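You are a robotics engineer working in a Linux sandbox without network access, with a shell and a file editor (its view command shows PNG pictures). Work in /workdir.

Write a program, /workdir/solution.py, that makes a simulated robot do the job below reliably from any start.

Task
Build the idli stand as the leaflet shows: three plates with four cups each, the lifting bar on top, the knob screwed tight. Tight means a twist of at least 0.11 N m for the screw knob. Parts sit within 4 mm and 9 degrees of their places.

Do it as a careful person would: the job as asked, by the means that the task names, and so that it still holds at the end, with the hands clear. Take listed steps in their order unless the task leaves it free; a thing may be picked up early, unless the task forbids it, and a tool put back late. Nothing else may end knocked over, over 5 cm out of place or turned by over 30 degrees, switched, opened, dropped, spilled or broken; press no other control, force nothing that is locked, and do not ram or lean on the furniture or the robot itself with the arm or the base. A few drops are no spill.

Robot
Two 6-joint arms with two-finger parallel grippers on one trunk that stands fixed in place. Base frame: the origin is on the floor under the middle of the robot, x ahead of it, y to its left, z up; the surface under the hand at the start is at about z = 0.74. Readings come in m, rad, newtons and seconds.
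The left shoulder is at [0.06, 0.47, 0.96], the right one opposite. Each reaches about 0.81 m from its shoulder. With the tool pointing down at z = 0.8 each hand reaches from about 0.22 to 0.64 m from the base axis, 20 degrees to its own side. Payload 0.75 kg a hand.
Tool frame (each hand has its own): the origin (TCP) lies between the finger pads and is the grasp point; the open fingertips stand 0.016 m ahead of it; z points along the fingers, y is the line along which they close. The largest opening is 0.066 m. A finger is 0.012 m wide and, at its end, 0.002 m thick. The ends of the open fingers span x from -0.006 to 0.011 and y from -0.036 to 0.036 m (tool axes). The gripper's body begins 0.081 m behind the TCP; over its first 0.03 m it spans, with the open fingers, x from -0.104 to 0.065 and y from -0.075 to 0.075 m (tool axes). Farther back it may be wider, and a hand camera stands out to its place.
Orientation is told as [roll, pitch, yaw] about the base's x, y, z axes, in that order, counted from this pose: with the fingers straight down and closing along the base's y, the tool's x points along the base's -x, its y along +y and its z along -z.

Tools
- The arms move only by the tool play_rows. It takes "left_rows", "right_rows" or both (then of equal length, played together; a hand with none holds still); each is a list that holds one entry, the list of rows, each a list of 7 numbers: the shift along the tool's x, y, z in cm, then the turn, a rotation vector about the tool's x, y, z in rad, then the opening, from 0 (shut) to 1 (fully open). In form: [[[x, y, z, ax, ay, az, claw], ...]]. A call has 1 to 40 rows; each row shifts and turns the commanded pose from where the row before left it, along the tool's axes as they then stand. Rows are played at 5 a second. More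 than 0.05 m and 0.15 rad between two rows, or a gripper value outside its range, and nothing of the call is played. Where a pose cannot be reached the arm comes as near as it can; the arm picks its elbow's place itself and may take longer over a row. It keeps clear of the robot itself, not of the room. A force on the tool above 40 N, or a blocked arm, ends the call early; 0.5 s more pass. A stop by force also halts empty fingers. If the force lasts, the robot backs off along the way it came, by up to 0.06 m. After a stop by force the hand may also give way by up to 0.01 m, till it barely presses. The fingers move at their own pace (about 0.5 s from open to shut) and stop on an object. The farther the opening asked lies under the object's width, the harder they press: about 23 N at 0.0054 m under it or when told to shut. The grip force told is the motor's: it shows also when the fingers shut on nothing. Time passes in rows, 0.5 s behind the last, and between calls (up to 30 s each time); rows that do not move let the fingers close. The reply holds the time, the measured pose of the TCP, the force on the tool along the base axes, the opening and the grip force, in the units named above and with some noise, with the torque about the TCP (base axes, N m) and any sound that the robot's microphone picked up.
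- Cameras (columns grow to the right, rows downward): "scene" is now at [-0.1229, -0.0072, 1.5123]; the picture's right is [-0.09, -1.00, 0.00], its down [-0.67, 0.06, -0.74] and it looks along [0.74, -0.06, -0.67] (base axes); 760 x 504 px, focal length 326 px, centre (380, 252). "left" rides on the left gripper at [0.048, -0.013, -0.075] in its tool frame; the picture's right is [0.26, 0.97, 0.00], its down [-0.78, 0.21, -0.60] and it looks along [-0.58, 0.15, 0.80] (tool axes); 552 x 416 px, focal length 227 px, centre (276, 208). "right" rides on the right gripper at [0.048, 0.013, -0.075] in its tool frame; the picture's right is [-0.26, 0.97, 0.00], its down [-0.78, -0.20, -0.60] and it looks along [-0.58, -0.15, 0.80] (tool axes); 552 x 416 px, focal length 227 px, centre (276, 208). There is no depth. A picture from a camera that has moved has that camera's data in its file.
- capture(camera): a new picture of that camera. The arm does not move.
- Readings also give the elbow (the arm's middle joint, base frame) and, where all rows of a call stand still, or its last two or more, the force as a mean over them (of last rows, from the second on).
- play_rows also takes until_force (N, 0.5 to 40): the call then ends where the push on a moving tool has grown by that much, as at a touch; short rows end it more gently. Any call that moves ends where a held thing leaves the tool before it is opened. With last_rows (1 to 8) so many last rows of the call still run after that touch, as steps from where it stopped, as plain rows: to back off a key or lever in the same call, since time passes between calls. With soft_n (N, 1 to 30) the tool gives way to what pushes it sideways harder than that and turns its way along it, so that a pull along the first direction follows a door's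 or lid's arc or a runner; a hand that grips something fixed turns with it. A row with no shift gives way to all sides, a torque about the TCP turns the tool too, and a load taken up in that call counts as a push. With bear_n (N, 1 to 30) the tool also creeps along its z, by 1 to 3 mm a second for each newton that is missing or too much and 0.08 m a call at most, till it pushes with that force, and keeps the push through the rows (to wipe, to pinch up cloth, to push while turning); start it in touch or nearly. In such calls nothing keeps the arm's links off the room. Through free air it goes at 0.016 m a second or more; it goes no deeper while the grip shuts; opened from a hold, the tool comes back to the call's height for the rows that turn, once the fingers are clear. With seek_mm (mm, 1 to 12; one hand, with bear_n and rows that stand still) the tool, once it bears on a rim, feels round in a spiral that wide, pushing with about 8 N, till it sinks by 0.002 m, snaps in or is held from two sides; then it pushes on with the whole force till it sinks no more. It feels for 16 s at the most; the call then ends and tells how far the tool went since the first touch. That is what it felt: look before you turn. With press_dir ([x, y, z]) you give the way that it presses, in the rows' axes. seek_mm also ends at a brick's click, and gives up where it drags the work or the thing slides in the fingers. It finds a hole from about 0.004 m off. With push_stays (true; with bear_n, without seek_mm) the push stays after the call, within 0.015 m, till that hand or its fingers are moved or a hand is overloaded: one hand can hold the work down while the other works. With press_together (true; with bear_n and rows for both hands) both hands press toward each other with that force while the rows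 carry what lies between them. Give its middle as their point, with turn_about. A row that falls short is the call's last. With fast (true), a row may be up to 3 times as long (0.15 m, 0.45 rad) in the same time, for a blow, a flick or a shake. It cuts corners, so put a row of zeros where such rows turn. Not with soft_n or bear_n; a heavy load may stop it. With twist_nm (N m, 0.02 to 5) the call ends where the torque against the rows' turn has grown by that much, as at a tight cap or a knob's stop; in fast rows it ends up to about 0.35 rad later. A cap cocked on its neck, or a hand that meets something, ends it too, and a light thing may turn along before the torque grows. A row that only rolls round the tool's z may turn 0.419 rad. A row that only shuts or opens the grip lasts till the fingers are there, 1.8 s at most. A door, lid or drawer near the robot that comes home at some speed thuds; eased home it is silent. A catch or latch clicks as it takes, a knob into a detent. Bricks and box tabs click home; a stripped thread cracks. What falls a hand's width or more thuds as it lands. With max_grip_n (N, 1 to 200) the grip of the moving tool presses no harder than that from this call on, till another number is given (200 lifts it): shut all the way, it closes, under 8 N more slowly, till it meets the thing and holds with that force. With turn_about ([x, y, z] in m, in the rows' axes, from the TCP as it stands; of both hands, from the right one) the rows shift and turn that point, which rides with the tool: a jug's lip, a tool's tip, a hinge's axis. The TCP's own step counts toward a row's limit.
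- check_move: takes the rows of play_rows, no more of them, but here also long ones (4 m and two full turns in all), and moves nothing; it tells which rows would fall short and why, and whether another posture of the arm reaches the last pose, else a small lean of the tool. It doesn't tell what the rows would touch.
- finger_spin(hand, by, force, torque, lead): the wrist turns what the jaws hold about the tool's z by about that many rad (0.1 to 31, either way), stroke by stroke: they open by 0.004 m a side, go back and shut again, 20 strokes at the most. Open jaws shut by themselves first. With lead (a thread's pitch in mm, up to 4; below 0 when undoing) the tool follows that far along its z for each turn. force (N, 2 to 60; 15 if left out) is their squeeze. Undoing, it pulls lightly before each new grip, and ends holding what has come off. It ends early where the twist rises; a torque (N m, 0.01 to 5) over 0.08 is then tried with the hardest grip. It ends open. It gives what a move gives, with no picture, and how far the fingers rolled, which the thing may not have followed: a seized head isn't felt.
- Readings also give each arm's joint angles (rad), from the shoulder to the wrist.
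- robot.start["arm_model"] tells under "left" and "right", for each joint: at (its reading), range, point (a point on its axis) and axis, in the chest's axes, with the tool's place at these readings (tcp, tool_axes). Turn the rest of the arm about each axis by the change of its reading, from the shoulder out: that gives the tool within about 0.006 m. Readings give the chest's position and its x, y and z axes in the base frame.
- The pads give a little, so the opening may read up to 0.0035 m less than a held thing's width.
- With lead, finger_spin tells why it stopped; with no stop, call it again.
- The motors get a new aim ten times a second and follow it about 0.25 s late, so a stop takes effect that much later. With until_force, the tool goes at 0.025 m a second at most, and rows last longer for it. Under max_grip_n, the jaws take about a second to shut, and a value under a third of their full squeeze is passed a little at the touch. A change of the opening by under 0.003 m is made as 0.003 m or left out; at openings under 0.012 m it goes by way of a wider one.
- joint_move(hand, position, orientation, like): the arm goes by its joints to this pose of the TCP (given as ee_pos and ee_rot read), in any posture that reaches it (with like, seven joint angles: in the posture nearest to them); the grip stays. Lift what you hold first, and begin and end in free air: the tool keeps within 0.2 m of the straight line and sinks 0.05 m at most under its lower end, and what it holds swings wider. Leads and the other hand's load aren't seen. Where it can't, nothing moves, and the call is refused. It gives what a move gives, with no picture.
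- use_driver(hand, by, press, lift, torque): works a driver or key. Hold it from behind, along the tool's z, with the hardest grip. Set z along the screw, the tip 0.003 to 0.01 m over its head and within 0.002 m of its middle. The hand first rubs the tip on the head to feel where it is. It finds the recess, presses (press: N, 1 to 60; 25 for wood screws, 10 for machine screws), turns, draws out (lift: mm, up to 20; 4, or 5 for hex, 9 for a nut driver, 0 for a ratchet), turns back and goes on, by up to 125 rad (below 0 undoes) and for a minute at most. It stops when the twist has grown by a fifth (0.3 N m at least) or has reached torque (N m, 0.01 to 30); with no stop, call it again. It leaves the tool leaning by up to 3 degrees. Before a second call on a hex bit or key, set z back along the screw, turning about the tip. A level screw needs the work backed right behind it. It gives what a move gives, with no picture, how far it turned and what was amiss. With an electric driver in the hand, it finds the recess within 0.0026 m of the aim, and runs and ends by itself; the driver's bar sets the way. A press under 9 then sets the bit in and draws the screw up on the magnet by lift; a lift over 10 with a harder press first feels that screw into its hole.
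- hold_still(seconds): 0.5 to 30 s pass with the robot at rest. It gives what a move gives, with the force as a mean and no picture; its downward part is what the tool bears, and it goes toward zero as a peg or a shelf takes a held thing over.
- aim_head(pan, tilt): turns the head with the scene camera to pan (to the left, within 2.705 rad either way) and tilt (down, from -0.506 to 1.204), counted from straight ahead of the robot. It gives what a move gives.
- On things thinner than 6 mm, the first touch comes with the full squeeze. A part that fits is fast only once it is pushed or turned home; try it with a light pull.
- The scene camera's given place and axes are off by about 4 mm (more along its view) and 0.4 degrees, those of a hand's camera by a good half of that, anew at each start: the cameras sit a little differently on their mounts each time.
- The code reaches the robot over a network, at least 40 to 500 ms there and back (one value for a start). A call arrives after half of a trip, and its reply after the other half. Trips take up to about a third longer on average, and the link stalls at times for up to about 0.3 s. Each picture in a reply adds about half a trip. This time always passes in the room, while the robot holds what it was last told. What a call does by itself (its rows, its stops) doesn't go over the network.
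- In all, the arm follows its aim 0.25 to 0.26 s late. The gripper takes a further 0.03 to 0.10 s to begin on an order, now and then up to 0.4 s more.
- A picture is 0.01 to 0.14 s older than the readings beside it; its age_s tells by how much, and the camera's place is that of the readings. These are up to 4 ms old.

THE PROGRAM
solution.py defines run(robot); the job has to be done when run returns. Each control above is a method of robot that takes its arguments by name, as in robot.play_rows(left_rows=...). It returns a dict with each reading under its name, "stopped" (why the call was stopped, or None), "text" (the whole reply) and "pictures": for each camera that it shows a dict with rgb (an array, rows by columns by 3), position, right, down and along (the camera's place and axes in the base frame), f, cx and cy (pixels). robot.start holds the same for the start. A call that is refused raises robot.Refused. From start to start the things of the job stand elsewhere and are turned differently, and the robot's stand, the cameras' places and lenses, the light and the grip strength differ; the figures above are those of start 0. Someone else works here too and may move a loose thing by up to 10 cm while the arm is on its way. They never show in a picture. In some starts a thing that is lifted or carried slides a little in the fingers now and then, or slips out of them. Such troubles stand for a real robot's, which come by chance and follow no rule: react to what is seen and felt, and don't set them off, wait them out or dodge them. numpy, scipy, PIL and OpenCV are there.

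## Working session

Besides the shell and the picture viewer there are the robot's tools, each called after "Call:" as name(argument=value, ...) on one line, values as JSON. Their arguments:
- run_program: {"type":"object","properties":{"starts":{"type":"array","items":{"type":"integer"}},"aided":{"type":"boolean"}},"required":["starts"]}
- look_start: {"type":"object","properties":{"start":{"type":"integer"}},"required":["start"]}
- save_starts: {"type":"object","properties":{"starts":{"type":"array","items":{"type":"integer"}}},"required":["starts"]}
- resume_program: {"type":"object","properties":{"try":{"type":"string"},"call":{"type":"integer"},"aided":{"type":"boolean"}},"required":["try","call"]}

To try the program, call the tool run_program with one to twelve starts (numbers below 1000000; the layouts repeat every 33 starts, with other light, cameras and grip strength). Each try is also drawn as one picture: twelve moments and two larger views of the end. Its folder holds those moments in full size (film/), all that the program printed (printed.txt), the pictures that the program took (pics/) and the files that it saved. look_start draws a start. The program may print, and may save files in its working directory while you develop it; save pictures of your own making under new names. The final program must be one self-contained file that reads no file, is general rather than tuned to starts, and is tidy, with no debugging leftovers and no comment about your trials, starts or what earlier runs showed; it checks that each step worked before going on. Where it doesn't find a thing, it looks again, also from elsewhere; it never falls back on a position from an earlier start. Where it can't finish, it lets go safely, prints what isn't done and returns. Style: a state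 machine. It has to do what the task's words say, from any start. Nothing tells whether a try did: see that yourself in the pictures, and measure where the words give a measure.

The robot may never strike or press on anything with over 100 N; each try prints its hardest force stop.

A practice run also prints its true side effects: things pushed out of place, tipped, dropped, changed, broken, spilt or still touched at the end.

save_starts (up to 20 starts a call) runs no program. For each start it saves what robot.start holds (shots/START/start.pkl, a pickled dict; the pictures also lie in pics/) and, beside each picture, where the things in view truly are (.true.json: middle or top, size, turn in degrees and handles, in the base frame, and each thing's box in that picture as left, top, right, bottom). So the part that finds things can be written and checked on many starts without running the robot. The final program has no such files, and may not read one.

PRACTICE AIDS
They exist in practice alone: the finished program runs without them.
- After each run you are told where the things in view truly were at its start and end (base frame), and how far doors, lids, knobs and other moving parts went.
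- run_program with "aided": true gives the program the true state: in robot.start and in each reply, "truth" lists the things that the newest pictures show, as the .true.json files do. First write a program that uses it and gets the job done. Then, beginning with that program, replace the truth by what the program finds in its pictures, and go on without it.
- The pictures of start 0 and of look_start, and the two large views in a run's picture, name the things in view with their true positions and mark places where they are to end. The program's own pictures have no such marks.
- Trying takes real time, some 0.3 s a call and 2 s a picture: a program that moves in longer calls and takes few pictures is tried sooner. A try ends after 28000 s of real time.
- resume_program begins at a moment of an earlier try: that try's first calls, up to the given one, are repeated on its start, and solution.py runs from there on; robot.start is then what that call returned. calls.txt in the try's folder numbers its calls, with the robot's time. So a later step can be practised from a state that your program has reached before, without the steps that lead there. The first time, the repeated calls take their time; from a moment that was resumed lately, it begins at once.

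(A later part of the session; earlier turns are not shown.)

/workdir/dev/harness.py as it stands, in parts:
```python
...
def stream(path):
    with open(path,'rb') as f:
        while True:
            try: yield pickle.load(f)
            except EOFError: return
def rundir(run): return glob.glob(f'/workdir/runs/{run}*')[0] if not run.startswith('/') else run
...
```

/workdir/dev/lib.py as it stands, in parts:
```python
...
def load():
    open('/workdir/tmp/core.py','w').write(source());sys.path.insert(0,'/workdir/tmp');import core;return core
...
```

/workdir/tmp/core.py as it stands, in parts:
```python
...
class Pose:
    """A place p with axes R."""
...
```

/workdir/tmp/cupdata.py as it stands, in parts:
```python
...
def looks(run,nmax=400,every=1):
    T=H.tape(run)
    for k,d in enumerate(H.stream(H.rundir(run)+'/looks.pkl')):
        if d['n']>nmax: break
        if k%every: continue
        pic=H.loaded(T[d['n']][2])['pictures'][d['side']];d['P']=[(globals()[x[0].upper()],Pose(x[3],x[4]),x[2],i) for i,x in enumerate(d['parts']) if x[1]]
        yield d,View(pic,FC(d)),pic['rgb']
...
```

```bash
cd /workdir; sed -n 290,530p src/h_job.py; cat dev/harness.py dev/stub.py dev/lib.py dev/show.py dev/ed.py; cat dev/trouble.sh
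```

```text
    def look_at_held(self):
        """Measures how the part lies in the fingers, and all else in the picture; tells which parts were seen."""
        arm = self.arm
        for amount in (1, 4):
            arm.held.loosen(arm.play_in_fingers(amount))
            seen = self.look() if arm.holds() else ()
            if arm.held in seen or arm.holds() and self.plan.tries > 1:
                return seen
        raise Trouble(f'the {arm.held.shape.name} is not held as it was')

    def carry(self):
        """Brings the held part over its goal."""
        arm, plan, seat = self.arm, self.plan, self.plan.seat
        self.look_at_held()
        goals = [seat.carrier().pose() @ goal for goal in seat.goals()] if seat else plan.goals
        rise = seat.rise if seat else lift_of(plan.part.shape)
        options = rated(arm, plan.part, [arm.tool_for(goal) for goal in goals], GRIPS[plan.part.shape].narrow, rise, -2 * MM)
        best = [k for _, _, k in sorted(options, key=lambda item: swing(arm.wrist.q, item[1]) - item[0])[:3]]
        chosen = best[arm.travel(*[arm.tool_for(goals[k] + rise * UP) for k in best])]
        plan.goal = seat.goals()[chosen] if seat else goals[chosen]
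        seen = self.look_at_held()
        if not seat:
            return self.set_down
        if not any(part in seen for part in self.room.built()):
            before = self.stand.pose()
            if not self.room.find_stand(self.scene()) or np.linalg.norm(self.stand.pose().p - before.p) > 0.006:
                self.stand.proven = False
                raise Trouble('the stand is not where it was')
        return self.thread if seat.shape in (PLATE, BAR) else self.lower

    def goal(self, height=0., twist=0):
        """The tool's pose that holds the part at a height over its goal, twisted by some degrees."""
        frame = self.plan.seat.carrier().pose() if self.plan.seat else Pose()
        return self.arm.tool_for(frame @ self.plan.goal @ Pose(R=rz(twist * DEG)) + height * UP)

    def height(self):
        """How high the held part is over its goal."""
        return self.arm.pose().p[2] - self.goal().p[2]

    def thread(self):
        """Feels a square bore over the post's tip and then over its shoulder."""
        arm, level = self.arm, self.plan.seat.local.p[2]
        tip, shoulder = TIP - level, SHOULDER - level
        for shift in [np.zeros(3)] + [0.003 * toward(k * 2.4) * (1 + k / 8) for k in range(8)]:
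            arm.move([self.goal(tip + 0.005) + shift], 0.004)
            arm.settle(self.goal(tip + 0.004) + shift, 0.9 * MM)
            arm.move([self.goal(tip - 0.012) + shift], 0.004, free=False)
            if self.height() < tip - 0.005:
                break
            arm.move([self.goal(tip + 0.01)], 0.006, free=False)
            self.look_at_held()
        else:
            raise Trouble('the bore does not find the post')
        for twist in (0, 6, -6, -12, 12, 18, -18):
            arm.move([self.goal(shoulder - 0.012, twist)], 0.004, pressing=True)
            if self.height() < shoulder - 0.004:
                return self.square_up if self.plan.seat is self.seats[0] else self.lower
        raise Trouble('the bore does not pass the shoulder of the post')

    def square_up(self):
        """Twists the first plate through the play of its bore both ways, which sets the post square to it."""
        self.arm.move([self.goal(0.015)], 0.007, free=False)
        twists = [self.goal(0.015, twist) for twist in (9.5, -9.5, 0)]
        if self.arm.trace(twists):
            self.arm.move(twists, 0.004, free=False)
        return self.lower

    def lower(self):
        """Lowers the part onto its seat and lets go of it."""
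        arm, seat = self.arm, self.plan.seat
        if seat.shape in (CUP, KNOB):
            arm.move([self.goal(0.023 if seat.shape is CUP else 0.012)], 0.008)
            arm.settle(self.goal(0.022 if seat.shape is CUP else 0.011), 1.8 * MM if seat.shape is CUP else 0.8 * MM)
        arm.move([self.goal(-0.001)], 0.007, free=False)
        for depth in (0.005, 0.01):
            if self.height() > 0.003 and seat.shape is not KNOB:
                arm.move([self.goal(-depth)], 0.004, pressing=True)
        if self.height() > 0.008:
            raise Trouble(f'the {seat.shape.name} sticks {self.height() / MM:.0f} mm over its seat')
        self.let_go()
        return self.verify

    def set_down(self):
        """Puts the part on the table, to take it anew."""
        self.arm.move([self.goal(0.001)], 0.007, free=False)
        self.let_go()
        self.plan.part.proven = False
        self.look()
        return self.choose

    def let_go(self):
        self.arm.grip(GRIPS[self.arm.held.shape].narrow)
        self.arm.drop()
        self.arm.move([backed(self.arm.pose())], 0.008)

    def verify(self):
        """Checks that the part sits right; one that does not is loose again."""
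        seat, part = self.plan.seat, self.plan.part
        self.stand.loosen(spread(0.5, 0.5, 0, 0, 0, 0.5) if seat.shape is CUP else spread(2, 2, 0, 0, 0, 2))
        part.reset(seat.carrier().pose() @ self.plan.goal, SNUG + spread(0, 0, 3 * (seat.shape is KNOB), 0, 0, 0), seat.carrier())
        seen = part in self.look() or part in (self.look_at(self.arm, part.middle(), 0.17, SIDEWAYS) or ())
        if not (seen and seat.suits(part)):
            part.reset(part.pose(), LOOSE)
            part.known = seen
            raise Trouble(f'the {part.shape.name} does not sit right')
        if seat is self.seats[0]:
            pose = part.pose()
            self.stand.local = Pose(self.stand.local.p, rz(pose.yaw - self.plan.goal.yaw))
            part.local = self.stand.pose().inverse() @ pose
        seat.fill(part)
        return self.choose

    # ------------------------------------------------------------ states: screwing

    def over_knob(self, heading=None):
        """The upright pose of the tool on the post's axis that has the knob between the pads."""
        heading = bearing(-self.arm.pose().R[:, 0]) if heading is None else heading
        return Pose(self.stand.pose().p + (self.room.knob.local.p[2] + 0.028) * UP, tool_axes(heading, 0))

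    def look_at_knob(self):
        self.stand.loosen(spread(1.5, 1.5, 0, 0, 0, 4))
        self.room.knob.loosen(spread(0, 0, 0.7, 0, 0, 0))
        self.room.bar.loosen(spread(0, 0, 0, 0, 0, 2))
        if not {self.room.knob, self.room.bar} & self.look():
            self.stand.proven = self.room.knob.proven = False
            raise Trouble('the knob is not to be seen on the post')

    def tighten(self):
        """Brings the right hand upright round the knob, and measures where the axis of its roll is."""
        arm = self.use(self.right)
        arm.opening, heading = 0.05, bearing(self.stand.pose().p - arm.chain.shoulder)
        self.plan = None
        arm.travel(self.over_knob(heading) + (0.025 * UP - 0.04 * toward(heading)))
        self.look_at_knob()
        arm.move([self.over_knob(heading) + 0.003 * UP], 0.006)
        arm.settle(self.over_knob(heading), 1.5 * MM)
        for angle in (0, 1.6, -2.8):
            arm.roll(angle, 0.4)
            self.look_at_knob()
        return self.stroke

    def stroke(self):
        """Turns the knob by most of a turn with a light grip, or till it resists."""
        arm, self.strokes = self.arm, self.strokes + 1
        if self.strokes > 25:
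            return self.finish
        arm.roll(-STROKE - arm.wrist.q[5], 0.4)
        self.look_at_knob()
        arm.settle(self.over_knob(), 1 * MM)
        arm.grip(0, max_grip_n=12)
        if abs(arm.gap - GRIPS[KNOB].width) > 0.005:
            raise Trouble('the knob is not between the fingers')
        if arm.roll(2 * STROKE - 0.2, 0.13, twist_nm=0.12):
            return self.pull_tight
        arm.grip(0.046)
        return self.stroke

    def pull_tight(self):
        """Turns on in small steps with the full grip, till the twist is well over what is asked."""
        arm, twists = self.arm, []
        arm.grip(0, max_grip_n=40)
        while len(twists) < 20 and not self.tight:
            arm.roll(0.01, 0.1)
            twists.append(arm.torque[2])
            self.tight = np.median([0, *twists[-3:]]) > 0.2
        self.tight = self.tight or np.median(twists[-9:]) > 0.17
        arm.grip(0.056)
        away = 0.025 * UP + 0.015 * unit((arm.chain.shoulder - arm.pose().p) * [1, 1, 0])
        arm.roll(-arm.wrist.q[5], 0.4)
        arm.move([arm.pose() + away], 0.006, free=False)
        return self.choose

    def inspect(self):
        """Looks at the finished stand; a knob that has jammed short of the bar is not tight."""
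        self.stand.loosen(spread(3, 3, 0, 0, 0, 8))
        self.room.knob.loosen(spread(0, 0, 2, 0, 0, 0))
        self.look_at(self.right, self.room.knob.middle(), 0.17, SIDEWAYS)
        self.tight = self.room.knob.local.p[2] < 0.1915
        return self.finish if self.tight else self.tighten

    # ------------------------------------------------------------ states: endings

    def recover(self):
        """Gets the arm clear after a step has failed.  A part still held gets one more try, or is put aside."""
        arm, plan, part = self.arm, self.plan, self.arm.held
        self.lookouts = None
        if plan:
            plan.part.failed_grips.append(plan.tool)
        if not arm.holds():
            if part:
                arm.drop()
                part.known = False
            arm.grip(max(arm.opening, 0.056))
            arm.withdraw()
            self.plan = None
            return self.choose
        plan.tries += 1
        if plan.tries > 3:
            return self.lay_down
        if plan.seat and plan.goal and self.height() < plan.seat.rise:
            arm.move([arm.pose() + (plan.seat.rise - self.height()) * UP], 0.007, free=False)
        elif not arm.in_step:
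            arm.withdraw()
        plan.goal = None
        if plan.tries > 1 or not self.stand.proven:
            spots = free_spots(self.room, part, arm.chain.shoulder, 0.42)[:12:3]
            plan.seat, plan.goals = None, [part.shape.resting(spot, rz(k * np.pi / 6)) for spot in spots for k in range(12)]
        return self.carry

    def lay_down(self):
        """Lays the held part on whatever is under it."""
        part = self.arm.held
        self.arm.sink()
        self.let_go()
        part.proven = False
        return self.choose

    def finish(self):
        """Lets go, takes the hands away and tells what is not done."""
        undone = sorted({(seat.step, seat.shape.name) for seat in self.seats if not seat.part})
        undone = [f'step {step} ({name})' for step, name in undone] + ['screwing the knob tight'] * (not self.tight)
        print('Not done: ' + ', '.join(undone) if undone else 'The stand is built and the knob is tight.')
        if self.arm.holds():
            self.arm.sink()
        if self.arm.opening == 0:
            self.arm.held = None
            self.arm.grip(0.06)
            self.arm.withdraw()
        self.arm.park()
        return None


def run(robot):
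    Job(robot).run()
"""dev harness: logs, tape (without rgb), job snapshots. solution.py stub: from harness import make; run=make(core_module, resume_state)"""
import pickle,time,sys,os,io,glob,traceback,importlib.util,numpy as np,cv2
np.set_printoptions(precision=3,suppress=True,linewidth=200)
def module(path):
    sp=importlib.util.spec_from_file_location('core',path);m=importlib.util.module_from_spec(sp);sys.modules['core']=m;sp.loader.exec_module(m);return m
def strip(r):
    if isinstance(r,str): return r
    r=dict(r);r['pictures']={c:{k:v for k,v in p.items() if k!='rgb'} for c,p in r.get('pictures',{}).items()};return r
LIMIT=dict(calls=800,secs=2400,troubles=7)
class Rec:
    def __init__(s,robot,n=0): s.n0=n;s.t0=time.time();s._r=robot;s.Refused=robot.Refused;s.start=robot.start;s.n=n;s.clock=0;s.truth=robot.start.get('truth');s.f=open('tape.pkl','wb');pickle.dump((n,'start',{},strip(robot.start)),s.f);s.last=robot.start
    def __getattr__(s,name):
        def call(**k):
            s.n+=1
            if s.n-s.n0>LIMIT['calls'] or time.time()-s.t0>LIMIT['secs']: raise End('watchdog')
            try: r=getattr(s._r,name)(**k)
            except s.Refused as e: pickle.dump((s.n,name,k,str(e)),s.f);s.f.flush();raise
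            pickle.dump((s.n,name,k,strip(r)),s.f);s.f.flush();s.truth=r.get('truth') or s.truth;s.clock=r.get('clock',s.clock)
            if name!='capture': s.last=r
            return r
        return call
def stream(path):
    with open(path,'rb') as f:
        while True:
            try: yield pickle.load(f)
            except EOFError: return
def rundir(run): return glob.glob(f'/workdir/runs/{run}*')[0] if not run.startswith('/') else run
def tape(run):
    """{n:(name,args,reply)}; reply pictures get 'file'"""
    d=rundir(run);T={};files=sorted((f for f in glob.glob(d+'/pics/*.png')),key=lambda f:int(os.path.basename(f).split('_')[0]))
    T={n:(name,k,r) for n,name,k,r in stream(d+'/tape.pkl')};caps=[n for n in T if T[n][0]=='capture'];first=min(T)
    for c,p in T[first][2]['pictures'].items(): p['file']=d+f'/pics/000_{c}.png'
    files=[f for f in files if not os.path.basename(f).startswith('000_')]
    for n,f in zip(caps[::-1],files[::-1]): T[n][2]['pictures'][T[n][1]['camera']]['file']=f
    return T
def loaded(r):
    r=dict(r);r['pictures']={c:dict(p,rgb=cv2.imread(p['file'])[:,:,::-1].copy()) for c,p in r['pictures'].items() if 'file' in p and os.path.exists(p['file'])};return r
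class End(BaseException): pass
class Play:
    class Refused(Exception): pass
    def __init__(s,run,n=None,stop=10**9): s.T=tape(run);s.n=min(s.T) if n is None else n;s.start=loaded(s.T[min(s.T)][2]);s.truth=s.start.get('truth');s.clock=0;s.stop=stop;s.last=s.start
    def __getattr__(s,name):
        def call(**k):
            s.n+=1
            if s.n not in s.T or s.T[s.n][0]!=name or s.n>s.stop: raise End(f'{s.n} wanted {name}')
            r=s.T[s.n][2]
            if isinstance(r,str): raise s.Refused(r)
            s.truth=r.get('truth') or s.truth;s.clock=r.get('clock',s.clock)
            if name!='capture': s.last=r
            return loaded(r)
        return call
def dump(C,job,path):
    class P(pickle.Pickler):
        def persistent_id(s,o):
            if isinstance(o,C.Shape): return o.name
            if o is job.robot: return 'robot'
            if isinstance(o,C.View) or type(o).__name__=='generator': return 'none'
    with open(path,'wb') as f: P(f).dump(job)
def restore(C,robot,path):
    class U(pickle.Unpickler):
        def persistent_load(s,i): return robot if i=='robot' else None if i=='none' else getattr(C,i.upper())
    return U(open(path,'rb')).load()
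STATES='begin survey search choose fetch slide carry thread lower set_down verify tighten inspect recover finish find_stand square_up stroke pull_tight lay_down'.split()
def instrument(C,robot,out,save=True):
    def log(*a): print(f'{robot.n:4d} {robot.clock:6.0f}',*a,file=out,flush=True)
    C.log=log;looks=open('looks.pkl','wb') if save else None
    def pid(job,p): return p.shape.name[0].upper()+str(job.room.parts.index(p))
    def wrap(name):
        old=getattr(C.Job,name)
        def f(s):
            if save and name in('choose','tighten','carry'): dump(C,s,f'state_{robot.n}.pkl')
            t=time.process_time()
            try: r=old(s)
            except Exception as e: log(name,'RAISED',repr(e));raise
            a=s.arm;extra=''
            if name=='choose' and getattr(r,'__name__','')=='fetch':
                p=s.plan;extra=f'{pid(s,p.part)} at {p.part.pose().p} tilt {p.part.pose().tilt/C.DEG:.0f} {p.arm.side} lean {np.degrees(np.arccos(-p.hold.R[2,2])):.0f} worth {p.worth:.1f} seat {s.seats.index(p.seat) if p.seat else None}'
            if name=='verify': d,h,an=s.plan.seat.miss(s.plan.part);extra=f'miss {d*1e3:.1f} {h*1e3:.1f}mm {an/C.DEG:.1f}deg'
            if name in('stroke','pull_tight','inspect'): extra=f'knob z {s.room.knob.local.p[2]*1e3:.1f} stand {s.stand.pose().p} {s.stand.pose().yaw/C.DEG:.1f} tight {s.tight}'
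            if name in('fetch','carry','thread','slide'): extra=f'gap {a.gap*1e3:.1f} F {a.force}'
            if name=='slide': extra+=f' stand {s.stand.pose().p} {s.stand.pose().yaw/C.DEG:.1f}'
            log(name,'->',getattr(r,'__name__',None),f'cpu {time.process_time()-t:.1f}',extra);return r
        f.__name__=name;setattr(C.Job,name,f)
    for n in STATES:
        if hasattr(C.Job,n): wrap(n)
    oldloc=C.View.locate;Q={}
    def locate(v,shape,pose,*a,**k): r=oldloc(v,shape,pose,*a,**k);Q['fit']=(r,pose);return r
    C.View.locate=locate;oldcheck=C.Room.check
    def check(room,view,part,*a,**k):
        Q.pop('fit',None);r=oldcheck(room,view,part,*a,**k)
        if 'fit' in Q: f,p0=Q['fit'];Q.setdefault('all',[]).append((part,r,f.quality,f.share,np.linalg.norm(f.pose.p-p0.p)))
        return r
    C.Room.check=check;oldlook=C.Job.look
    def look(s,*a,**k):
        Q['all']=[];r=oldlook(s,*a,**k)
        log('   look',s.arm.side[0],' '.join(f"{pid(s,p) if ok else pid(s,p).lower()+'?'}:{q*100:.0f}"+(f'/{d*1e3:.1f}' if d>.0012 else '') for p,ok,q,sh,d in Q['all']))
        if save: pickle.dump(dict(n=robot.n,side=s.arm.side,cam=(s.view.pose.p,s.view.pose.R),tool=(s.arm.pose().p,s.arm.pose().R),gap=s.arm.gap,parts=[(p.shape.name,p.known,p in r,p.pose().p,p.pose().R) for p in s.room.parts],truth=robot.truth),looks);looks.flush()
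        return r
    C.Job.look=look;oldplay=C.Arm.play
    def play(a,legs,step,free,*x,**k):
        r=oldplay(a,legs,step,free,*x,**k);m=a.pose()-a.wrist.pose(legs[-1][-1]);log('      move',a.side[0],step,'miss',np.round(m[:3]*1e3,1),np.round(m[3:]/C.DEG,1),'F',a.force);return r
    C.Arm.play=play;oldroll=C.Arm.roll
    def roll(a,angle,step,**k):
        r=oldroll(a,angle,step,**k)
        if a.opening==0: log('      roll',f'{angle:.2f} q5 {a.wrist.q[5]:.3f} T',a.torque,'F',a.force,'gap',a.gap,r and 'STOP')
        return r
    C.Arm.roll=roll
def make(path,resume=None,state='choose',patch=None):
    def run(robot):
        C=module(path);n=int(resume.split('_')[-1][:-4]) if resume else 0
        r=Rec(robot,n);instrument(C,r,open('log.txt','w'))
        if patch: exec(open(patch).read(),dict(C=C,robot=r,np=np))
        job=restore(C,r,resume) if resume else C.Job(r)
        if resume: C.Job.begin=getattr(C.Job,state)
        C.MOST_TROUBLES=job.troubles+LIMIT['troubles']
        try: job.run()
        except End as e: print('END',e)
        dump(C,job,'state_end.pkl');print('seated',sum(bool(s.part) for s in job.seats),'tight',job.tight,'troubles',job.troubles,'real',round(time.time()-r.t0),'cpu',round(time.process_time()))
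    return run
def replay(run,n=None,state='choose',stop=10**9,path=None,out=sys.stdout,before=None):
    import lib
    if not path: lib.load()
    C=module(path or '/workdir/tmp/core.py');r=Play(run,n,stop);instrument(C,r,out,False)
    job=restore(C,r,rundir(run)+f'/state_{n}.pkl') if n else C.Job(r)
    if n: C.Job.begin=getattr(C.Job,state)
    if before: before(C,job)
    try: job.run()
    except End as e: print('end',e)
    return C,job
"""python dev/stub.py [state_file [state [patch]]] : freezes src into tmp/v/core_N.py and writes the dev stub"""
import sys,glob,os;sys.path[:0]=['/workdir/dev'];import lib
lib.load();os.makedirs('/workdir/tmp/v',exist_ok=True);p=f"/workdir/tmp/v/core_{len(glob.glob('/workdir/tmp/v/core_*.py'))}.py";open(p,'w').write(lib.source())
a=[None if x=='-' else x for x in sys.argv[1:]]
if a and a[0]: a[0]=os.path.abspath(a[0])
open('/workdir/solution.py','w').write(f"import sys\nsys.path[:0]=['/workdir/dev']\nfrom harness import make\nrun=make({p!r},*{a!r})\n");print(p)
import glob,sys,types,pickle,numpy as np,cv2
np.set_printoptions(precision=3,suppress=True,linewidth=200)
def source(): return '\n'.join(open(f).read().rstrip('\n')+'\n' for f in sorted(glob.glob('/workdir/src/[a-z]_*.py'))).replace('\n\n\n\n','\n\n\n')
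def load():
    open('/workdir/tmp/core.py','w').write(source());sys.path.insert(0,'/workdir/tmp');import core;return core
def overlay(view,items,sc=2,box=None,rgb=None,text=None):
    """items: list of pixel arrays"""
    im=np.clip(view.image[:,:,::-1] if rgb is None else rgb[:,:,::-1],0,255).astype(np.uint8);im=cv2.resize(im,None,fx=sc,fy=sc,interpolation=cv2.INTER_CUBIC)
    for uv,c in items:
        for p in uv:
            if abs(p).max()<3000: cv2.circle(im,tuple(int(round(x)) for x in (p+.5)*sc-.5),1 if sc>2 else 0,c,-1) if sc>2 else cv2.rectangle(im,tuple(int(round(x)) for x in (p+.5)*sc-1),tuple(int(round(x)) for x in (p+.5)*sc),c,-1)
    if isinstance(box,str):
        uv=np.concatenate([i[0] for i in items]);box=[*np.clip(uv.min(0)-10,0,None),*(uv.max(0)+10)]
    if box is not None: b=[int(x*sc) for x in box];im=im[b[1]:b[3],b[0]:b[2]]
    if view.image.shape[0]==416: im=im[::-1,::-1]
    im=np.ascontiguousarray(im)
    if text: cv2.putText(im,text,(2,12),0,.42,(0,0,0),3);cv2.putText(im,text,(2,12),0,.42,(0,255,255),1)
    return im
def tile(ims,out,W=1700):
    rows=[[]];x=0
    for m in ims:
        if x+m.shape[1]>W and rows[-1]: rows.append([]);x=0
        rows[-1].append(m);x+=m.shape[1]
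    W=max(sum(m.shape[1] for m in r) for r in rows);O=np.zeros((sum(max(m.shape[0] for m in r) for r in rows),W,3),np.uint8);y=0
    for r in rows:
        x=0
        for m in r: O[y:y+m.shape[0],x:x+m.shape[1]]=m;x+=m.shape[1]
        y+=max(m.shape[0] for m in r)
    cv2.imwrite(out,O)
"""python dev/show.py RUN scale n1 n2 ... : overlays of looks -> tmp/a.png (green seen, red not seen)"""
import sys;sys.path[:0]=['/workdir/dev'];from lib import *;load();from core import *;import harness as H
run,sc=sys.argv[1],float(sys.argv[2]);T=H.tape(run);L={d['n']:d for d in H.stream(H.rundir(run)+'/looks.pkl')};ims=[]
class FC:
    def __init__(s,d): s.d=d
    def pose(s): return Pose(*s.d['cam'])
    def blinds(s): return [Pose(*s.d['tool']).outer(p) for p in fingers(s.d['gap'])]
for a in sys.argv[3:]:
    n=int(a.rstrip('r'));d=L[n];pic=H.loaded(T[n][2])['pictures'][d['side']];v=View(pic,FC(d));P=[(globals()[x[0].upper()],Pose(x[3],x[4]),x[2]) for x in d['parts'] if x[1]]
    S=[cylinders(p,s.solids) for s,p,_ in P]
    items=[] if a.endswith('r') else [(v.visible(s,p,np.concatenate([np.zeros((0,8))]+S[:i]+S[i+1:]))[1],(0,255,0) if ok else (0,0,255)) for i,(s,p,ok) in enumerate(P)]
    ims.append(overlay(v,items,sc,None,pic['rgb'],str(n)))
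tile(ims,'/workdir/tmp/a.png')
def sub(f,a,b):
    f=[x for x in __import__('glob').glob('/workdir/src/'+f+'_*.py')][0];s=open(f).read();assert s.count(a)==1,(f,s.count(a),a);open(f,'w').write(s.replace(a,b))
def block(f,start,end,new):
    """replaces from the text start up to (not including) the text end (None: end of file)"""
    f=[x for x in __import__('glob').glob('/workdir/src/'+f+'_*.py')][0];s=open(f).read();assert s.count(start)==1,(f,s.count(start),start);i=s.index(start);j=s.index(end,i+1) if end else len(s);open(f,'w').write(s[:i]+new+s[j:])
#!/bin/bash
# dev/trouble.sh RUN [before] [after]: log context of troubles
grep -v "  move\|  roll" runs/$1/log.txt | grep -B${2:-3} -A${3:-2} RAISED | sed 's/ cpu [0-9.]*//; s/; the commanded.*//' | cut -c1-${4:-150}
```

```bash
cd /workdir; awk '$1>=305 && $1<=395' runs/018_start3/log.txt | cut -c1-170 | sed 's/ cpu [0-9.]*//'
```

```text
 305    891    look r C15:81/1.5
 306    895       move r 0.008 miss [-0.8 -2.9  1. ] [-0.6 -0.  -0.6] F [0.8 1.4 2.3]
 307    897       move r 0.004 miss [-1.  -2.1 -2. ] [-0.4 -0.4 -0.3] F [ 4.9  2.8 -2.1]
 308    899       move r 0.004 miss [-0.3 -1.2  2. ] [-0.5 -0.3 -0.6] F [-1.5 -0.9 -2. ]
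 310    903       move r 0.012 miss [-0.6 -0.2 -1. ] [-0.2 -0.1 -0.1] F [ 1.2  0.3 -2.8]
 310    903 fetch -> carry gap 47.6 F [ 1.2  0.3 -2.8]
 311    903    look r C15:72/1.7
 312    913       move r 0.022 miss [0.6 4.7 1.8] [-0.1 -0.6 -0.2] F [0.  0.4 0.8]
 313    913    look r P3:69 C15:72/3.7 C13:78/1.4 c12?:46
 313    913 carry -> lower gap 46.0 F [0.  0.4 0.8]
 314    916       move r 0.008 miss [1.2 4.8 1.7] [ 0.4 -0.2 -0.1] F [ 0.5 -0.8  1.9]
 315    918       move r 0.004 miss [ 0.2  2.7 -0.4] [ 0.2 -0.3 -0.3] F [ 1.6  7.  -1.6]
 316    920       move r 0.004 miss [-0.2  2.3  0. ] [-0.1 -0.1  0.1] F [ 1.2  7.8 -2. ]
 317    922       move r 0.004 miss [-1.   1.4  0.7] [0.1 0.1 0.2] F [ 1.3  8.  -2. ]
 318    923       move r 0.004 miss [-0.1  0.5  1.1] [ 0.1  0.1 -0. ] F [ 0.8  4.7 -2.3]
 319    926       move r 0.007 miss [ 1.2 -0.8  0.7] [-0.1 -0.4 -0.2] F [-1.   1.6  4.5]
 321    930       move r 0.008 miss [1.  4.  5.1] [ 1.1 -0.2  0.1] F [ 0.2  0.5 -2.3]
 321    930 lower -> verify 
 322    930    look r P3:77 C15:64/3.6 C13:76 C16:78 C17:54 c12?:42
 322    930 verify -> choose miss 0.0 0.0mm 0.0deg
 322    930 choose -> fetch B4 at [0.385 0.21  0.748] tilt 0 left lean 35 worth 3.5 seat 15
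 323    937       move r 0.035 miss [-5.8  2.1 -2. ] [ 0.2 -0.5  0.1] F [2.9 0.9 2.2]
 324    943       move l 0.035 miss [-1.8  1.6 -1.7] [0.2 0.4 0.2] F [1.3 0.6 2. ]
 325    943    look l B4:64 P2:52 p3?:48 S0:54/1.7 K5:64 c13?:23/14.5 c8?:12/9.7 c9?:22/13.0 c11?:31/7.7 c12?:25/7.1 c14?:24/9.6 c16?:34/3.8 c7?:19/6.6 C10:77/1.2 c6?:-7/
 326    948       move l 0.008 miss [ 3.9 -1.3  1.8] [-0.1 -0.6 -0.3] F [-3.7  1.9  2.3]
 327    950       move l 0.004 miss [ 1.6 -0.1  0.1] [ 0.1 -0.3 -0.2] F [ 3.3 -1.6  0.7]
 329    954       move l 0.012 miss [ 0.9 -0.2  3.3] [ 0.1 -0.  -0.5] F [ 0.  -0.4 -3.9]
 329    954 fetch -> carry gap 22.4 F [ 0.  -0.4 -3.9]
 330    954    look l B4:79 P3:57/2.0 K5:56 c12?:38/8.1 c11?:23/5.7 c14?:27/10.8 c10?:-22/1.2 c6?:-41/1.7
 331    963       move l 0.022 miss [-2.2  0.1 -0.7] [-0.   0.6 -0.1] F [ 1.3 -0.7  2.9]
 332    963    look l B4:72 C12:83/9.8 C17:61/11.2 C15:82/21.1
 332    963 carry -> thread gap 22.4 F [ 1.3 -0.7  2.9]
 333    966       move l 0.004 miss [-1.3  1.2  0.7] [-0.   0.  -0.3] F [ 4.8 -5.6 -0.5]
 334    968       move l 0.004 miss [-0.6  0.4 -0.7] [ 0.1  0.2 -0. ] F [-4.6  4.6 -1.2]
 335    971       move l 0.004 miss [-1.2 -3.5 10.6] [-1.5  0.  -0. ] F [ 0.4 -0.1  9.8]
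 336    973       move l 0.006 miss [-1.3  0.4 -0.4] [-0.   0.2 -0.1] F [-0.8 -0.3 -3.9]
 337    973    look l B4:74 C12:84/2.9 C15:81 c17?:41/4.1
 338    977       move l 0.004 miss [-1.1 -1.3  0.8] [-0.2  0.2 -0. ] F [ 4.7 -6.2 -0.5]
 339    979       move l 0.004 miss [ 0.   0.5 -0.3] [ 0.  -0.5 -0.2] F [ 2.5 -2.9  1. ]
 340    980       move l 0.004 miss [-0.5 -0.3  0.1] [0.  0.3 0.2] F [-3.2  2.6 -1.1]
 341    983       move l 0.004 miss [ 0.9 -2.6 10.7] [-1.2  0.2  0.8] F [ 0.5 -0.2 10.6]
 342    985       move l 0.006 miss [-1.3  0.1  0.5] [-0.2  0.1 -0.2] F [-0.4 -0.4 -3.8]
 343    985    look l P3:64/4.9 B4:81 C12:79/4.6 C15:80/5.6 C17:73/6.2
 344    989       move l 0.004 miss [-0.1 -0.4  0.8] [ 0.2 -0.   0.2] F [ 1.1 -0.1  1.2]
 345    991       move l 0.004 miss [-0.7  0.8 -0.1] [-0.2  0.2 -0.1] F [ 0.5 -1.   1.7]
 346    993       move l 0.004 miss [ 0.8 -0.1 -1. ] [0.1 0.1 0.1] F [-2.5  2.3  0.8]
 347    994       move l 0.004 miss [-0.8 -0.8  1.5] [-0.2 -0.1 -0. ] F [ 5.1 -4.8 -1.2]
 348    996       move l 0.004 miss [0.3 0.5 1.1] [-0.2 -0.2 -0.2] F [0.3 0.3 1.2]
 349    998       move l 0.004 miss [0.7 0.3 0.3] [-0.1  0.1 -0.2] F [1.  0.4 1.9]
 350   1001       move l 0.004 miss [ 1.4  0.8 12.9] [-0.9  0.1  0.4] F [-3.5 10.5 12.6]
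 351   1003       move l 0.004 miss [ 1.2  1.3 12.2] [-0.9 -0.3  0.1] F [-0.6  8.   5.7]
 352   1007       move l 0.004 miss [ 1.1  0.1 11.7] [-0.9 -0.1  0.1] F [-7.9 12.8 10.9]
 353   1009       move l 0.004 miss [ 0.3  0.8 10.5] [-0.7 -0.1  0.2] F [-7.1 12.6 10.3]
 354   1014       move l 0.004 miss [ 0.1  0.1 11.8] [-0.8 -0.9 -0.6] F [0.  3.5 4.2]
 355   1017       move l 0.004 miss [-0.6  0.5 11.6] [-0.6 -0.6 -0.4] F [-2.1  5.9  4.4]
 356   1024       move l 0.004 miss [-1.1  0.4  8.5] [-0.5  0.2  0.3] F [-9.2 12.5  8.9]
 356   1024 thread RAISED Trouble('the bore does not pass the shoulder of the post')
 357   1026       move l 0.007 miss [ 0.4  0.3 -2.1] [0.2 0.3 0.2] F [-0.7  0.1 -3.7]
 357   1026 recover -> carry 
 358   1026    look l P3:70/2.5 B4:49/2.2 C15:76/4.2 C17:77/3.5
 359   1030       move l 0.022 miss [ 0.7 -1.6  0.3] [-0.1  0.  -0.1] F [ 5.5 -3.7 -1.3]
 360   1030    look l B4:70 C15:79/1.5 C17:82/6.2
 360   1030 carry -> thread gap 22.0 F [ 5.5 -3.7 -1.3]
 361   1033       move l 0.004 miss [ 0.2 -0.7  1.1] [0.  0.3 0. ] F [ 4.8 -5.3 -1.1]
 362   1035       move l 0.004 miss [-0.1 -0.1  1.2] [-0.1  0.2 -0. ] F [ 4.2 -4.6 -1.3]
 363   1037       move l 0.004 miss [-0.6 -0.1 -2.4] [-0.1  0.1 -0. ] F [0.2 0.2 2.3]
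 364   1040       move l 0.004 miss [-0.1 -0.  10.8] [-1.1 -0.5  0.2] F [-3.2  8.8 13.4]
 365   1042       move l 0.004 miss [-0.4  0.3 10.8] [-0.9 -0.2  0.2] F [1.5 4.9 6.7]
 366   1046       move l 0.004 miss [-0.2 -0.3  9.7] [-1.  -0.3 -0.1] F [-7.6 11.2 10.5]
 367   1048       move l 0.004 miss [-0.3 -0.4  9.3] [-0.7 -0.3 -0. ] F [-8.  11.   9.2]
 368   1054       move l 0.004 miss [-1.2  0.4  9.3] [-0.7 -0.3 -0. ] F [0.2 2.3 4.3]
 369   1056       move l 0.004 miss [-1.3 -0.1  9.9] [-0.5 -0.3 -0.2] F [-1.1  3.   5. ]
 370   1064       move l 0.004 miss [-1.1 -0.4  5.2] [-0.3  0.   0.1] F [-7.3  8.   4. ]
 370   1064 thread -> lower gap 22.4 F [-7.3  8.   4. ]
 371   1067       move l 0.007 miss [-1.2 -0.8  1.1] [-0.2 -0.3 -0. ] F [ 5.4 -3.3 -0.7]
 373   1072       move l 0.008 miss [-1.2 -0.1 -2.2] [ 0.1 -0.   0.1] F [ 4.7 -4.1 -2.1]
 373   1072 lower -> verify 
 374   1072    look l B4:61/1.4 C12:81/2.9 C15:67/2.8 C17:50/1.8
 374   1072 verify -> choose miss 0.0 -0.0mm 0.0deg
 374   1072 choose -> fetch K5 at [0.311 0.243 0.748] tilt 2 left lean 30 worth 3.6 seat 16
 375   1076       move l 0.035 miss [-0.2  0.4 -1.4] [-0.2  0.2 -0.8] F [ 0.5 -0.5  1.2]
 376   1076    look l K5:68 c14?:35/6.1 c6?:-12/3.4
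 377   1081       move l 0.008 miss [ 0.8 -1.5 -0.7] [-0.3 -0.6 -0.6] F [2.3 0.6 2.4]
 379   1086       move l 0.012 miss [ 0.7  0.3 -0.6] [-0.1 -0.3 -0. ] F [ 0.1 -0.5 -2.7]
 379   1086 fetch -> carry gap 30.4 F [ 0.1 -0.5 -2.7]
 380   1086    look l K5:67 c9?:37/9.6 c14?:42/5.0 c6?:-23/1.8
 381   1094       move l 0.022 miss [ 0.6 -0.2  0.2] [-0.   0.4  0. ] F [ 1.4 -1.4  2.1]
 382   1094    look l B4:44/4.3 K5:53 C12:88/3.2 c13?:20 C15:72 C17:83/5.7
 382   1094 carry -> lower gap 30.4 F [ 1.4 -1.4  2.1]
 383   1098       move l 0.008 miss [ 0.4 -0.2 -1.5] [-0.   0.1  0.2] F [ 5.2 -7.5  1.1]
 384   1100       move l 0.007 miss [-0.9 -1.2 -0.1] [-0.1  0.4  0. ] F [ 2.  -2.6  5.2]
 386   1104       move l 0.008 miss [ 0.2  1.2 -0.6] [0.  0.2 0.1] F [-0.6  0.5 -3.8]
 386   1104 lower -> verify 
 387   1104    look l B4:56/1.5 C12:82/1.5 c13?:36 K5:62 C15:72 C17:67/1.8
 387   1104 verify -> choose miss 0.0 -0.5mm 0.0deg
 387   1104 choose -> tighten 
 388   1111       move l 0.035 miss [-0.3  2.4 -2.5] [ 0.6  0.5 -0.3] F [ 3.5 -1.1  1.3]
 389   1116       move r 0.035 miss [0.5 1.3 1.9] [ 0.6 -0.6  0.3] F [-3.6 -4.8 -1.5]
 390   1116    look r P3:86/2.3 B4:66/2.9 C15:83/1.9 C17:62/1.8 C13:77/6.8 K5:56/1.3 C12:68
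 391   1120       move r 0.006 miss [-1.   1.7  1.5] [ 0.6 -0.  -0.2] F [-3.9 -7.4 -1.6]
 392   1122       move r 0.004 miss [-0.1 -1.6 -5.8] [-0.4  0.3  0.2] F [ 0.5 -0.2  1.6]
 393   1124       move r 0.004 miss [0.6 1.  2.7] [ 0.1 -0.5  0.2] F [-0.9 -2.  -2.4]
 394   1126       move r 0.004 miss [ 0.1 -2.2  1.4] [-0.  -0.1 -0.3] F [5.1 8.2 2. ]
 395   1128       move r 0.004 miss [ 0.2 -0.1  0.5] [ 0.3 -0.1  0. ] F [-1.7 -2.9  0.9]
```

```bash
cd /workdir; python dev/show.py 018_start3 1.5 322 332 343 360
```

```text
(no output)
```

View /workdir/tmp/a.png

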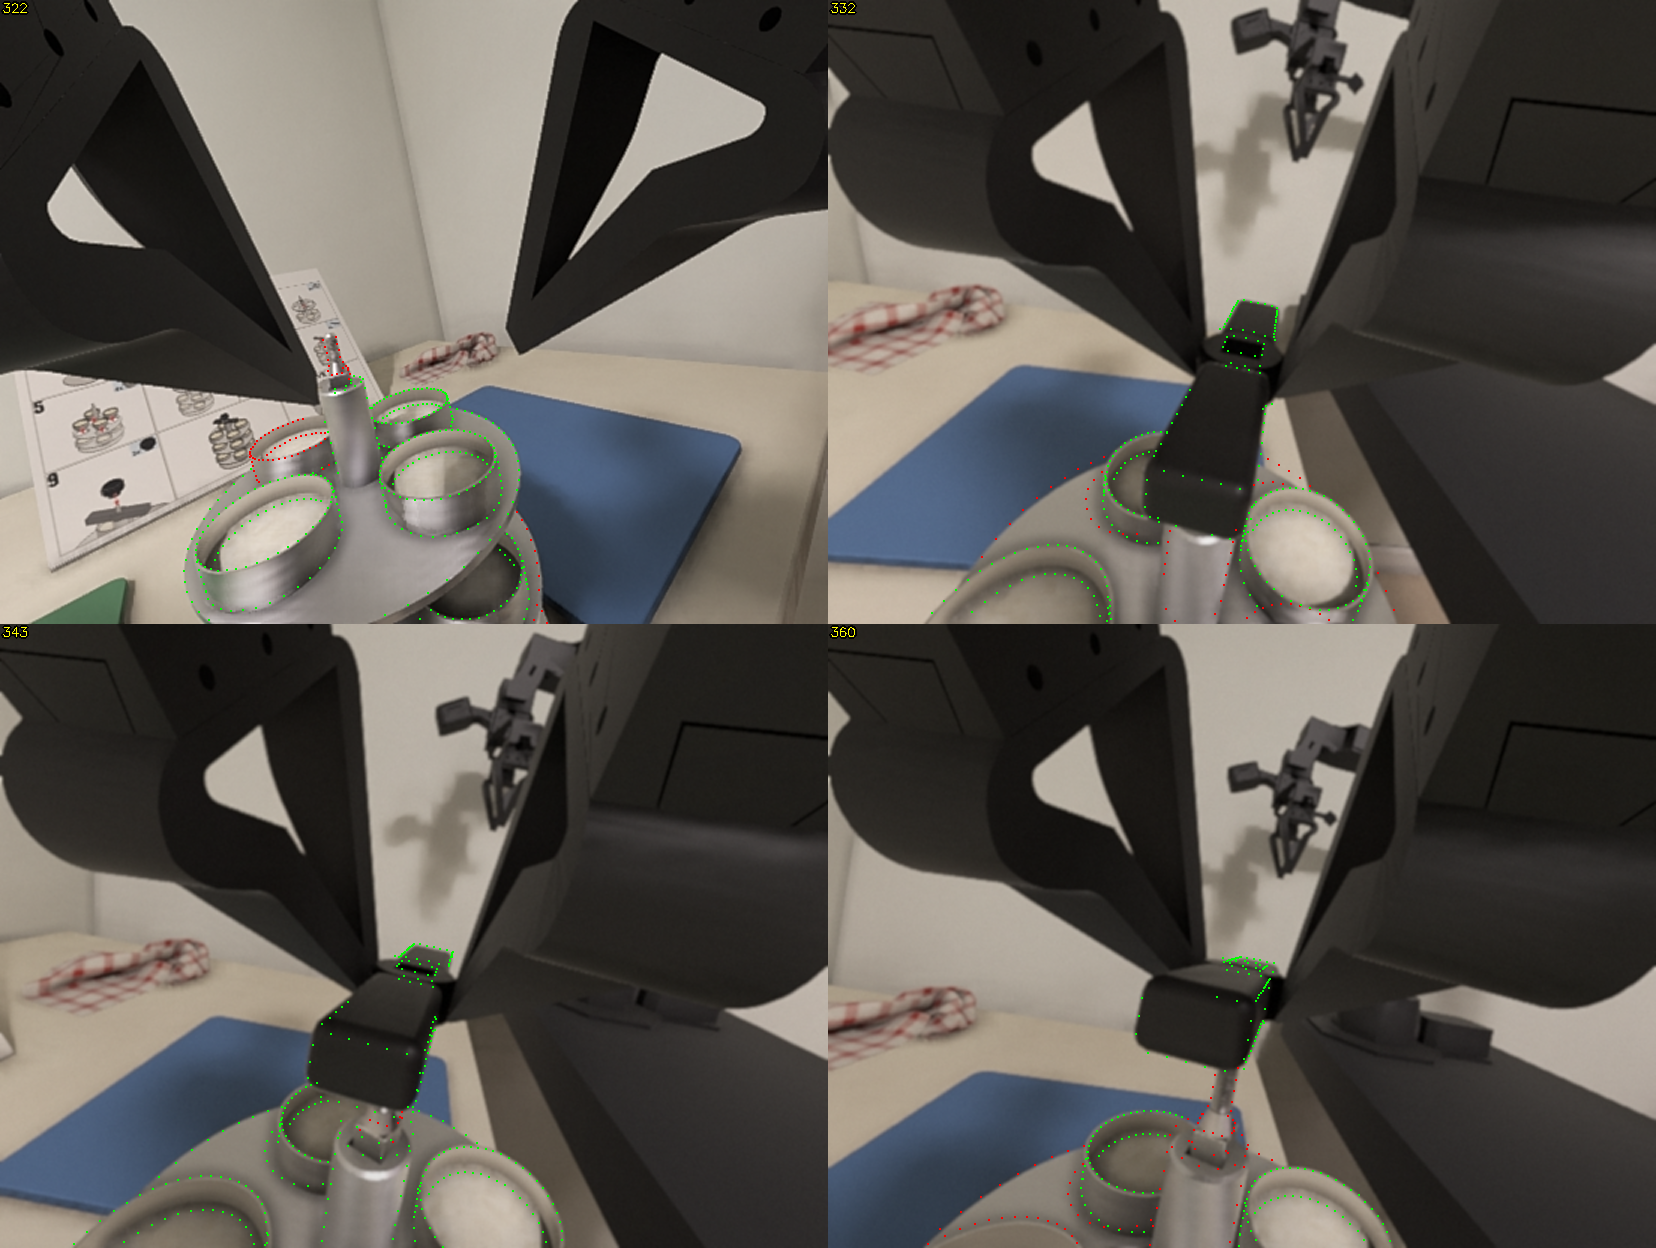

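```bash
cd /workdir; cat > tmp/cmp.py <<'E'
import sys;sys.path[:0]=['/workdir/dev'];from lib import *;load();from core import *;import harness as H
run,n0,n1=sys.argv[1],int(sys.argv[2]),int(sys.argv[3])
for d in H.stream(H.rundir(run)+'/looks.pkl'):
    if n0<=d['n']<=n1:
        T=d['truth']
        if d['n']==int(sys.argv[2]) and len(sys.argv)>4: print(T)
        s=d['parts'][0];out=f"{d['n']} {d['side']} est stand {s[3][:2]*1e3} {Pose(s[3],s[4]).yaw/DEG:.0f} | P "
        for k in (1,2,3,4): p=d['parts'][k];out+=f"{Pose(p[3],p[4]).yaw/DEG%90:.0f} "
        out+=' | true '
        for t in T or []:
            nm=t.get('name','')
            if 'cup' not in nm and 'mat' not in nm and 'leaf' not in nm: out+=f"{nm[:8]} {np.round(np.array(t.get('centre',t.get('top')))*1e3,1)} {t.get('yaw',0)%90:.0f} t{t.get('tilt',0):.0f}; "
        print(out)
E
python tmp/cmp.py 018_start3 322 322 1 | cut -c1-1500;  python tmp/cmp.py 018_start3 300 390
```

```text
[{'name': 'idli stand', 'centre': [0.348, -0.019, 0.841], 'size': [0.14, 0.14, 0.202], 'yaw': -25.0, 'tilt': 0, 'foot_top_z': [0.74, 0.942]}, {'name': 'idli plate', 'centre': [0.349, -0.018, 0.891], 'size': [0.152, 0.152, 0.05], 'yaw': 66.0, 'tilt': 0, 'foot_top_z': [0.866, 0.916]}, {'name': 'idli cup', 'centre': [0.303, -0.034, 0.768], 'size': [0.049, 0.049, 0.032], 'yaw': 130.0, 'tilt': 0, 'foot_top_z': [0.752, 0.784]}, {'name': 'idli cup', 'centre': [0.394, -0.001, 0.868], 'size': [0.049, 0.049, 0.032], 'yaw': 81.0, 'tilt': 0, 'foot_top_z': [0.852, 0.884]}, {'name': 'idli cup', 'centre': [0.331, 0.027, 0.868], 'size': [0.049, 0.049, 0.032], 'yaw': 115.0, 'tilt': 0, 'foot_top_z': [0.852, 0.884]}, {'name': 'idli plate', 'centre': [0.348, -0.019, 0.791], 'size': [0.152, 0.152, 0.05], 'yaw': -116.0, 'tilt': 0, 'foot_top_z': [0.766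, 0.816]}, {'name': 'idli cup', 'centre': [0.366, -0.062, 0.818], 'size': [0.049, 0.049, 0.032], 'yaw': -69.0, 'tilt': 0, 'foot_top_z': [0.802, 0.834]}, {'name': 'idli cup', 'centre': [0.335, 0.027, 0.768], 'size': [0.049, 0.049, 0.032], 'yaw': 10.0, 'tilt': 0, 'foot_top_z': [0.752, 0.784]}, {'name': 'idli cup', 'centre': [0.329, 0.025, 0.818], 'size': [0.049, 0.049, 0.032], 'yaw': 114.0, 'tilt': 0, 'foot_top_z': [0.802, 0.834]}, {'name': 'idli plate', 'centre': [0.348, -0.019, 0.841], 'size': [0.152, 0.152, 0.05], 'yaw': -112.0, 'tilt': 0, 'foot_top_z': [0.816, 0.866]}, {'name': 'idli cup', 'centre': [0.366, -0.063, 0.868], 'size': [0.049, 0.049, 0.0
322 right est stand [342.963 -14.166] 155 | P 65 69 66 0  | true idli sta [348. -19. 841.] 65 t0; idli pla [349. -18. 891.] 66 t0; idli pla [348. -19. 791.] 64 t0; idli pla [348. -19. 841.] 68 t0; lifting  [392. 205. 755.] 0 t0; screw kn [318. 240. 762.] 44 t0; blue cho [ 437. -230.  744.] 0 t0; 
302 right est stand [343.028 -14.203] 154 | P 64 68 65 0  | true idli sta [348. -19. 841.] 65 t0; idli pla [348. -18. 891.] 65 t0; idli pla [348. -19. 791.] 64 t0; idli pla [348. -19. 841.] 68 t0; lifting  [392. 205. 755.] 0 t0; 
305 right est stand [343.03  -14.207] 154 | P 64 68 65 0  | true idli sta [348. -19. 841.] 65 t0; idli pla [348. -18. 891.] 65 t0; idli pla [348. -19. 791.] 64 t0; idli pla [348. -19. 841.] 68 t0; lifting  [392. 205. 755.] 0 t0; screw kn [318. 240. 762.] 44 t0; blue cho [ 437. -230.  744.] 0 t0; 
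311 right est stand [343.029 -14.207] 154 | P 64 68 65 0  | true idli sta [348. -19. 841.] 65 t0; idli pla [348. -18. 891.] 65 t0; idli pla [348. -19. 791.] 64 t0; idli pla [348. -19. 841.] 68 t0; lifting  [392. 205. 755.] 0 t0; screw kn [318. 240. 762.] 44 t0; napkin [ 773. -454.  754.] 0 t0; 
313 right est stand [342.908 -14.061] 154 | P 64 68 65 0  | true idli sta [348. -19. 841.] 65 t0; idli pla [348. -18. 891.] 65 t0; idli pla [348. -19. 791.] 64 t0; idli pla [348. -19. 841.] 68 t0; lifting  [392. 205. 755.] 0 t0; screw kn [318. 240. 762.] 44 t0; blue cho [ 437. -230.  744.] 0 t0; 
322 right est stand [342.963 -14.166] 155 | P 65 69 66 0  | true idli sta [348. -19. 841.] 65 t0; idli pla [349. -18. 891.] 66 t0; idli pla [348. -19. 791.] 64 t0; idli pla [348. -19. 841.] 68 t0; lifting  [392. 205. 755.] 0 t0; screw kn [318. 240. 762.] 44 t0; blue cho [ 437. -230.  744.] 0 t0; 
325 left est stand [342.959 -22.584] 174 | P 83 88 84 0  | true idli sta [348. -19. 841.] 65 t0; idli pla [349. -18. 891.] 66 t0; idli pla [348. -19. 791.] 64 t0; idli pla [348. -19. 841.] 68 t0; 
330 left est stand [342.826 -21.236] 174 | P 84 88 85 0  | true idli sta [348. -19. 841.] 65 t0; idli pla [349. -18. 891.] 66 t0; idli pla [348. -19. 791.] 64 t0; idli pla [348. -19. 841.] 68 t0; 
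332 left est stand [342.83  -21.238] 174 | P 84 88 85 80  | true idli sta [348. -19. 841.] 65 t0; idli pla [349. -18. 891.] 66 t0; idli pla [348. -19. 791.] 64 t0; idli pla [348. -19. 841.] 68 t0; lifting  [344. -27. 959.] 79 t1; screw kn [318. 240. 762.] 44 t0; blue cho [ 437. -230.  744.] 0 t0; 
337 left est stand [342.832 -21.205] 174 | P 84 88 85 82  | true idli sta [348. -19. 841.] 65 t0; idli pla [349. -18. 891.] 66 t0; idli pla [348. -19. 791.] 64 t0; idli pla [348. -19. 841.] 68 t0; lifting  [346. -28. 958.] 81 t8; screw kn [318. 240. 762.] 44 t0; blue cho [ 437. -230.  744.] 0 t0; 
343 left est stand [343.29  -17.773] 168 | P 78 82 78 83  | true idli sta [348. -19. 841.] 65 t0; idli pla [349. -18. 891.] 66 t0; idli pla [348. -19. 791.] 64 t0; idli pla [348. -19. 841.] 68 t0; lifting  [346. -28. 959.] 83 t5; screw kn [318. 240. 762.] 44 t0; blue cho [ 437. -230.  744.] 0 t0; 
358 left est stand [343.19  -16.051] 167 | P 76 81 77 60  | true idli sta [347. -21. 841.] 66 t0; idli pla [348. -20. 891.] 67 t0; idli pla [347. -21. 791.] 65 t0; idli pla [347. -21. 841.] 69 t0; lifting  [347. -23. 959.] 60 t8; screw kn [318. 240. 762.] 44 t0; blue cho [ 437. -230.  744.] 0 t0; 
360 left est stand [343.172 -16.188] 167 | P 76 81 77 76  | true idli sta [347. -21. 841.] 66 t0; idli pla [348. -20. 891.] 67 t0; idli pla [347. -21. 791.] 65 t0; idli pla [347. -21. 841.] 69 t0; lifting  [348. -24. 961.] 76 t3; screw kn [318. 240. 762.] 44 t0; blue cho [ 437. -230.  744.] 0 t0; 
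374 left est stand [342.866 -17.268] 168 | P 78 82 79 73  | true idli sta [347. -22. 841.] 67 t0; idli pla [348. -21. 891.] 67 t0; idli pla [347. -22. 791.] 65 t0; idli pla [347. -22. 841.] 70 t0; lifting  [347. -22. 922.] 72 t0; screw kn [318. 240. 762.] 44 t0; blue cho [ 437. -230.  744.] 0 t0; 
376 left est stand [342.871 -17.283] 168 | P 78 82 79 73  | true idli sta [347. -22. 841.] 67 t0; idli pla [348. -21. 891.] 67 t0; idli pla [347. -22. 791.] 65 t0; idli pla [347. -22. 841.] 70 t0; 
380 left est stand [342.878 -17.29 ] 168 | P 78 82 79 73  | true idli sta [347. -22. 841.] 67 t0; idli pla [348. -21. 891.] 67 t0; idli pla [347. -22. 791.] 65 t0; idli pla [347. -22. 841.] 70 t0; 
382 left est stand [343.528 -15.788] 168 | P 77 82 78 72  | true idli sta [347. -22. 841.] 67 t0; idli pla [348. -21. 891.] 67 t0; idli pla [347. -22. 791.] 65 t0; idli pla [347. -22. 841.] 70 t0; lifting  [347. -22. 922.] 72 t0; screw kn [348. -22. 967.] 78 t2; blue cho [ 437. -230.  744.] 0 t0; 
387 left est stand [343.919 -16.257] 168 | P 78 82 78 72  | true idli sta [347. -22. 841.] 67 t0; idli pla [348. -21. 891.] 67 t0; idli pla [347. -22. 791.] 65 t0; idli pla [347. -22. 841.] 70 t0; lifting  [347. -22. 922.] 72 t0; screw kn [347. -22. 947.] 77 t0; blue cho [ 437. -230.  744.] 0 t0; 
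390 right est stand [341.995 -15.982] 168 | P 77 82 78 72  | true idli sta [347. -22. 841.] 67 t0; idli pla [348. -21. 891.] 67 t0; idli pla [347. -22. 791.] 65 t0; idli pla [347. -22. 841.] 70 t0; lifting  [347. -22. 922.] 72 t0; screw kn [347. -22. 947.] 77 t0; blue cho [ 437. -230.  744.] 0 t0; 
```

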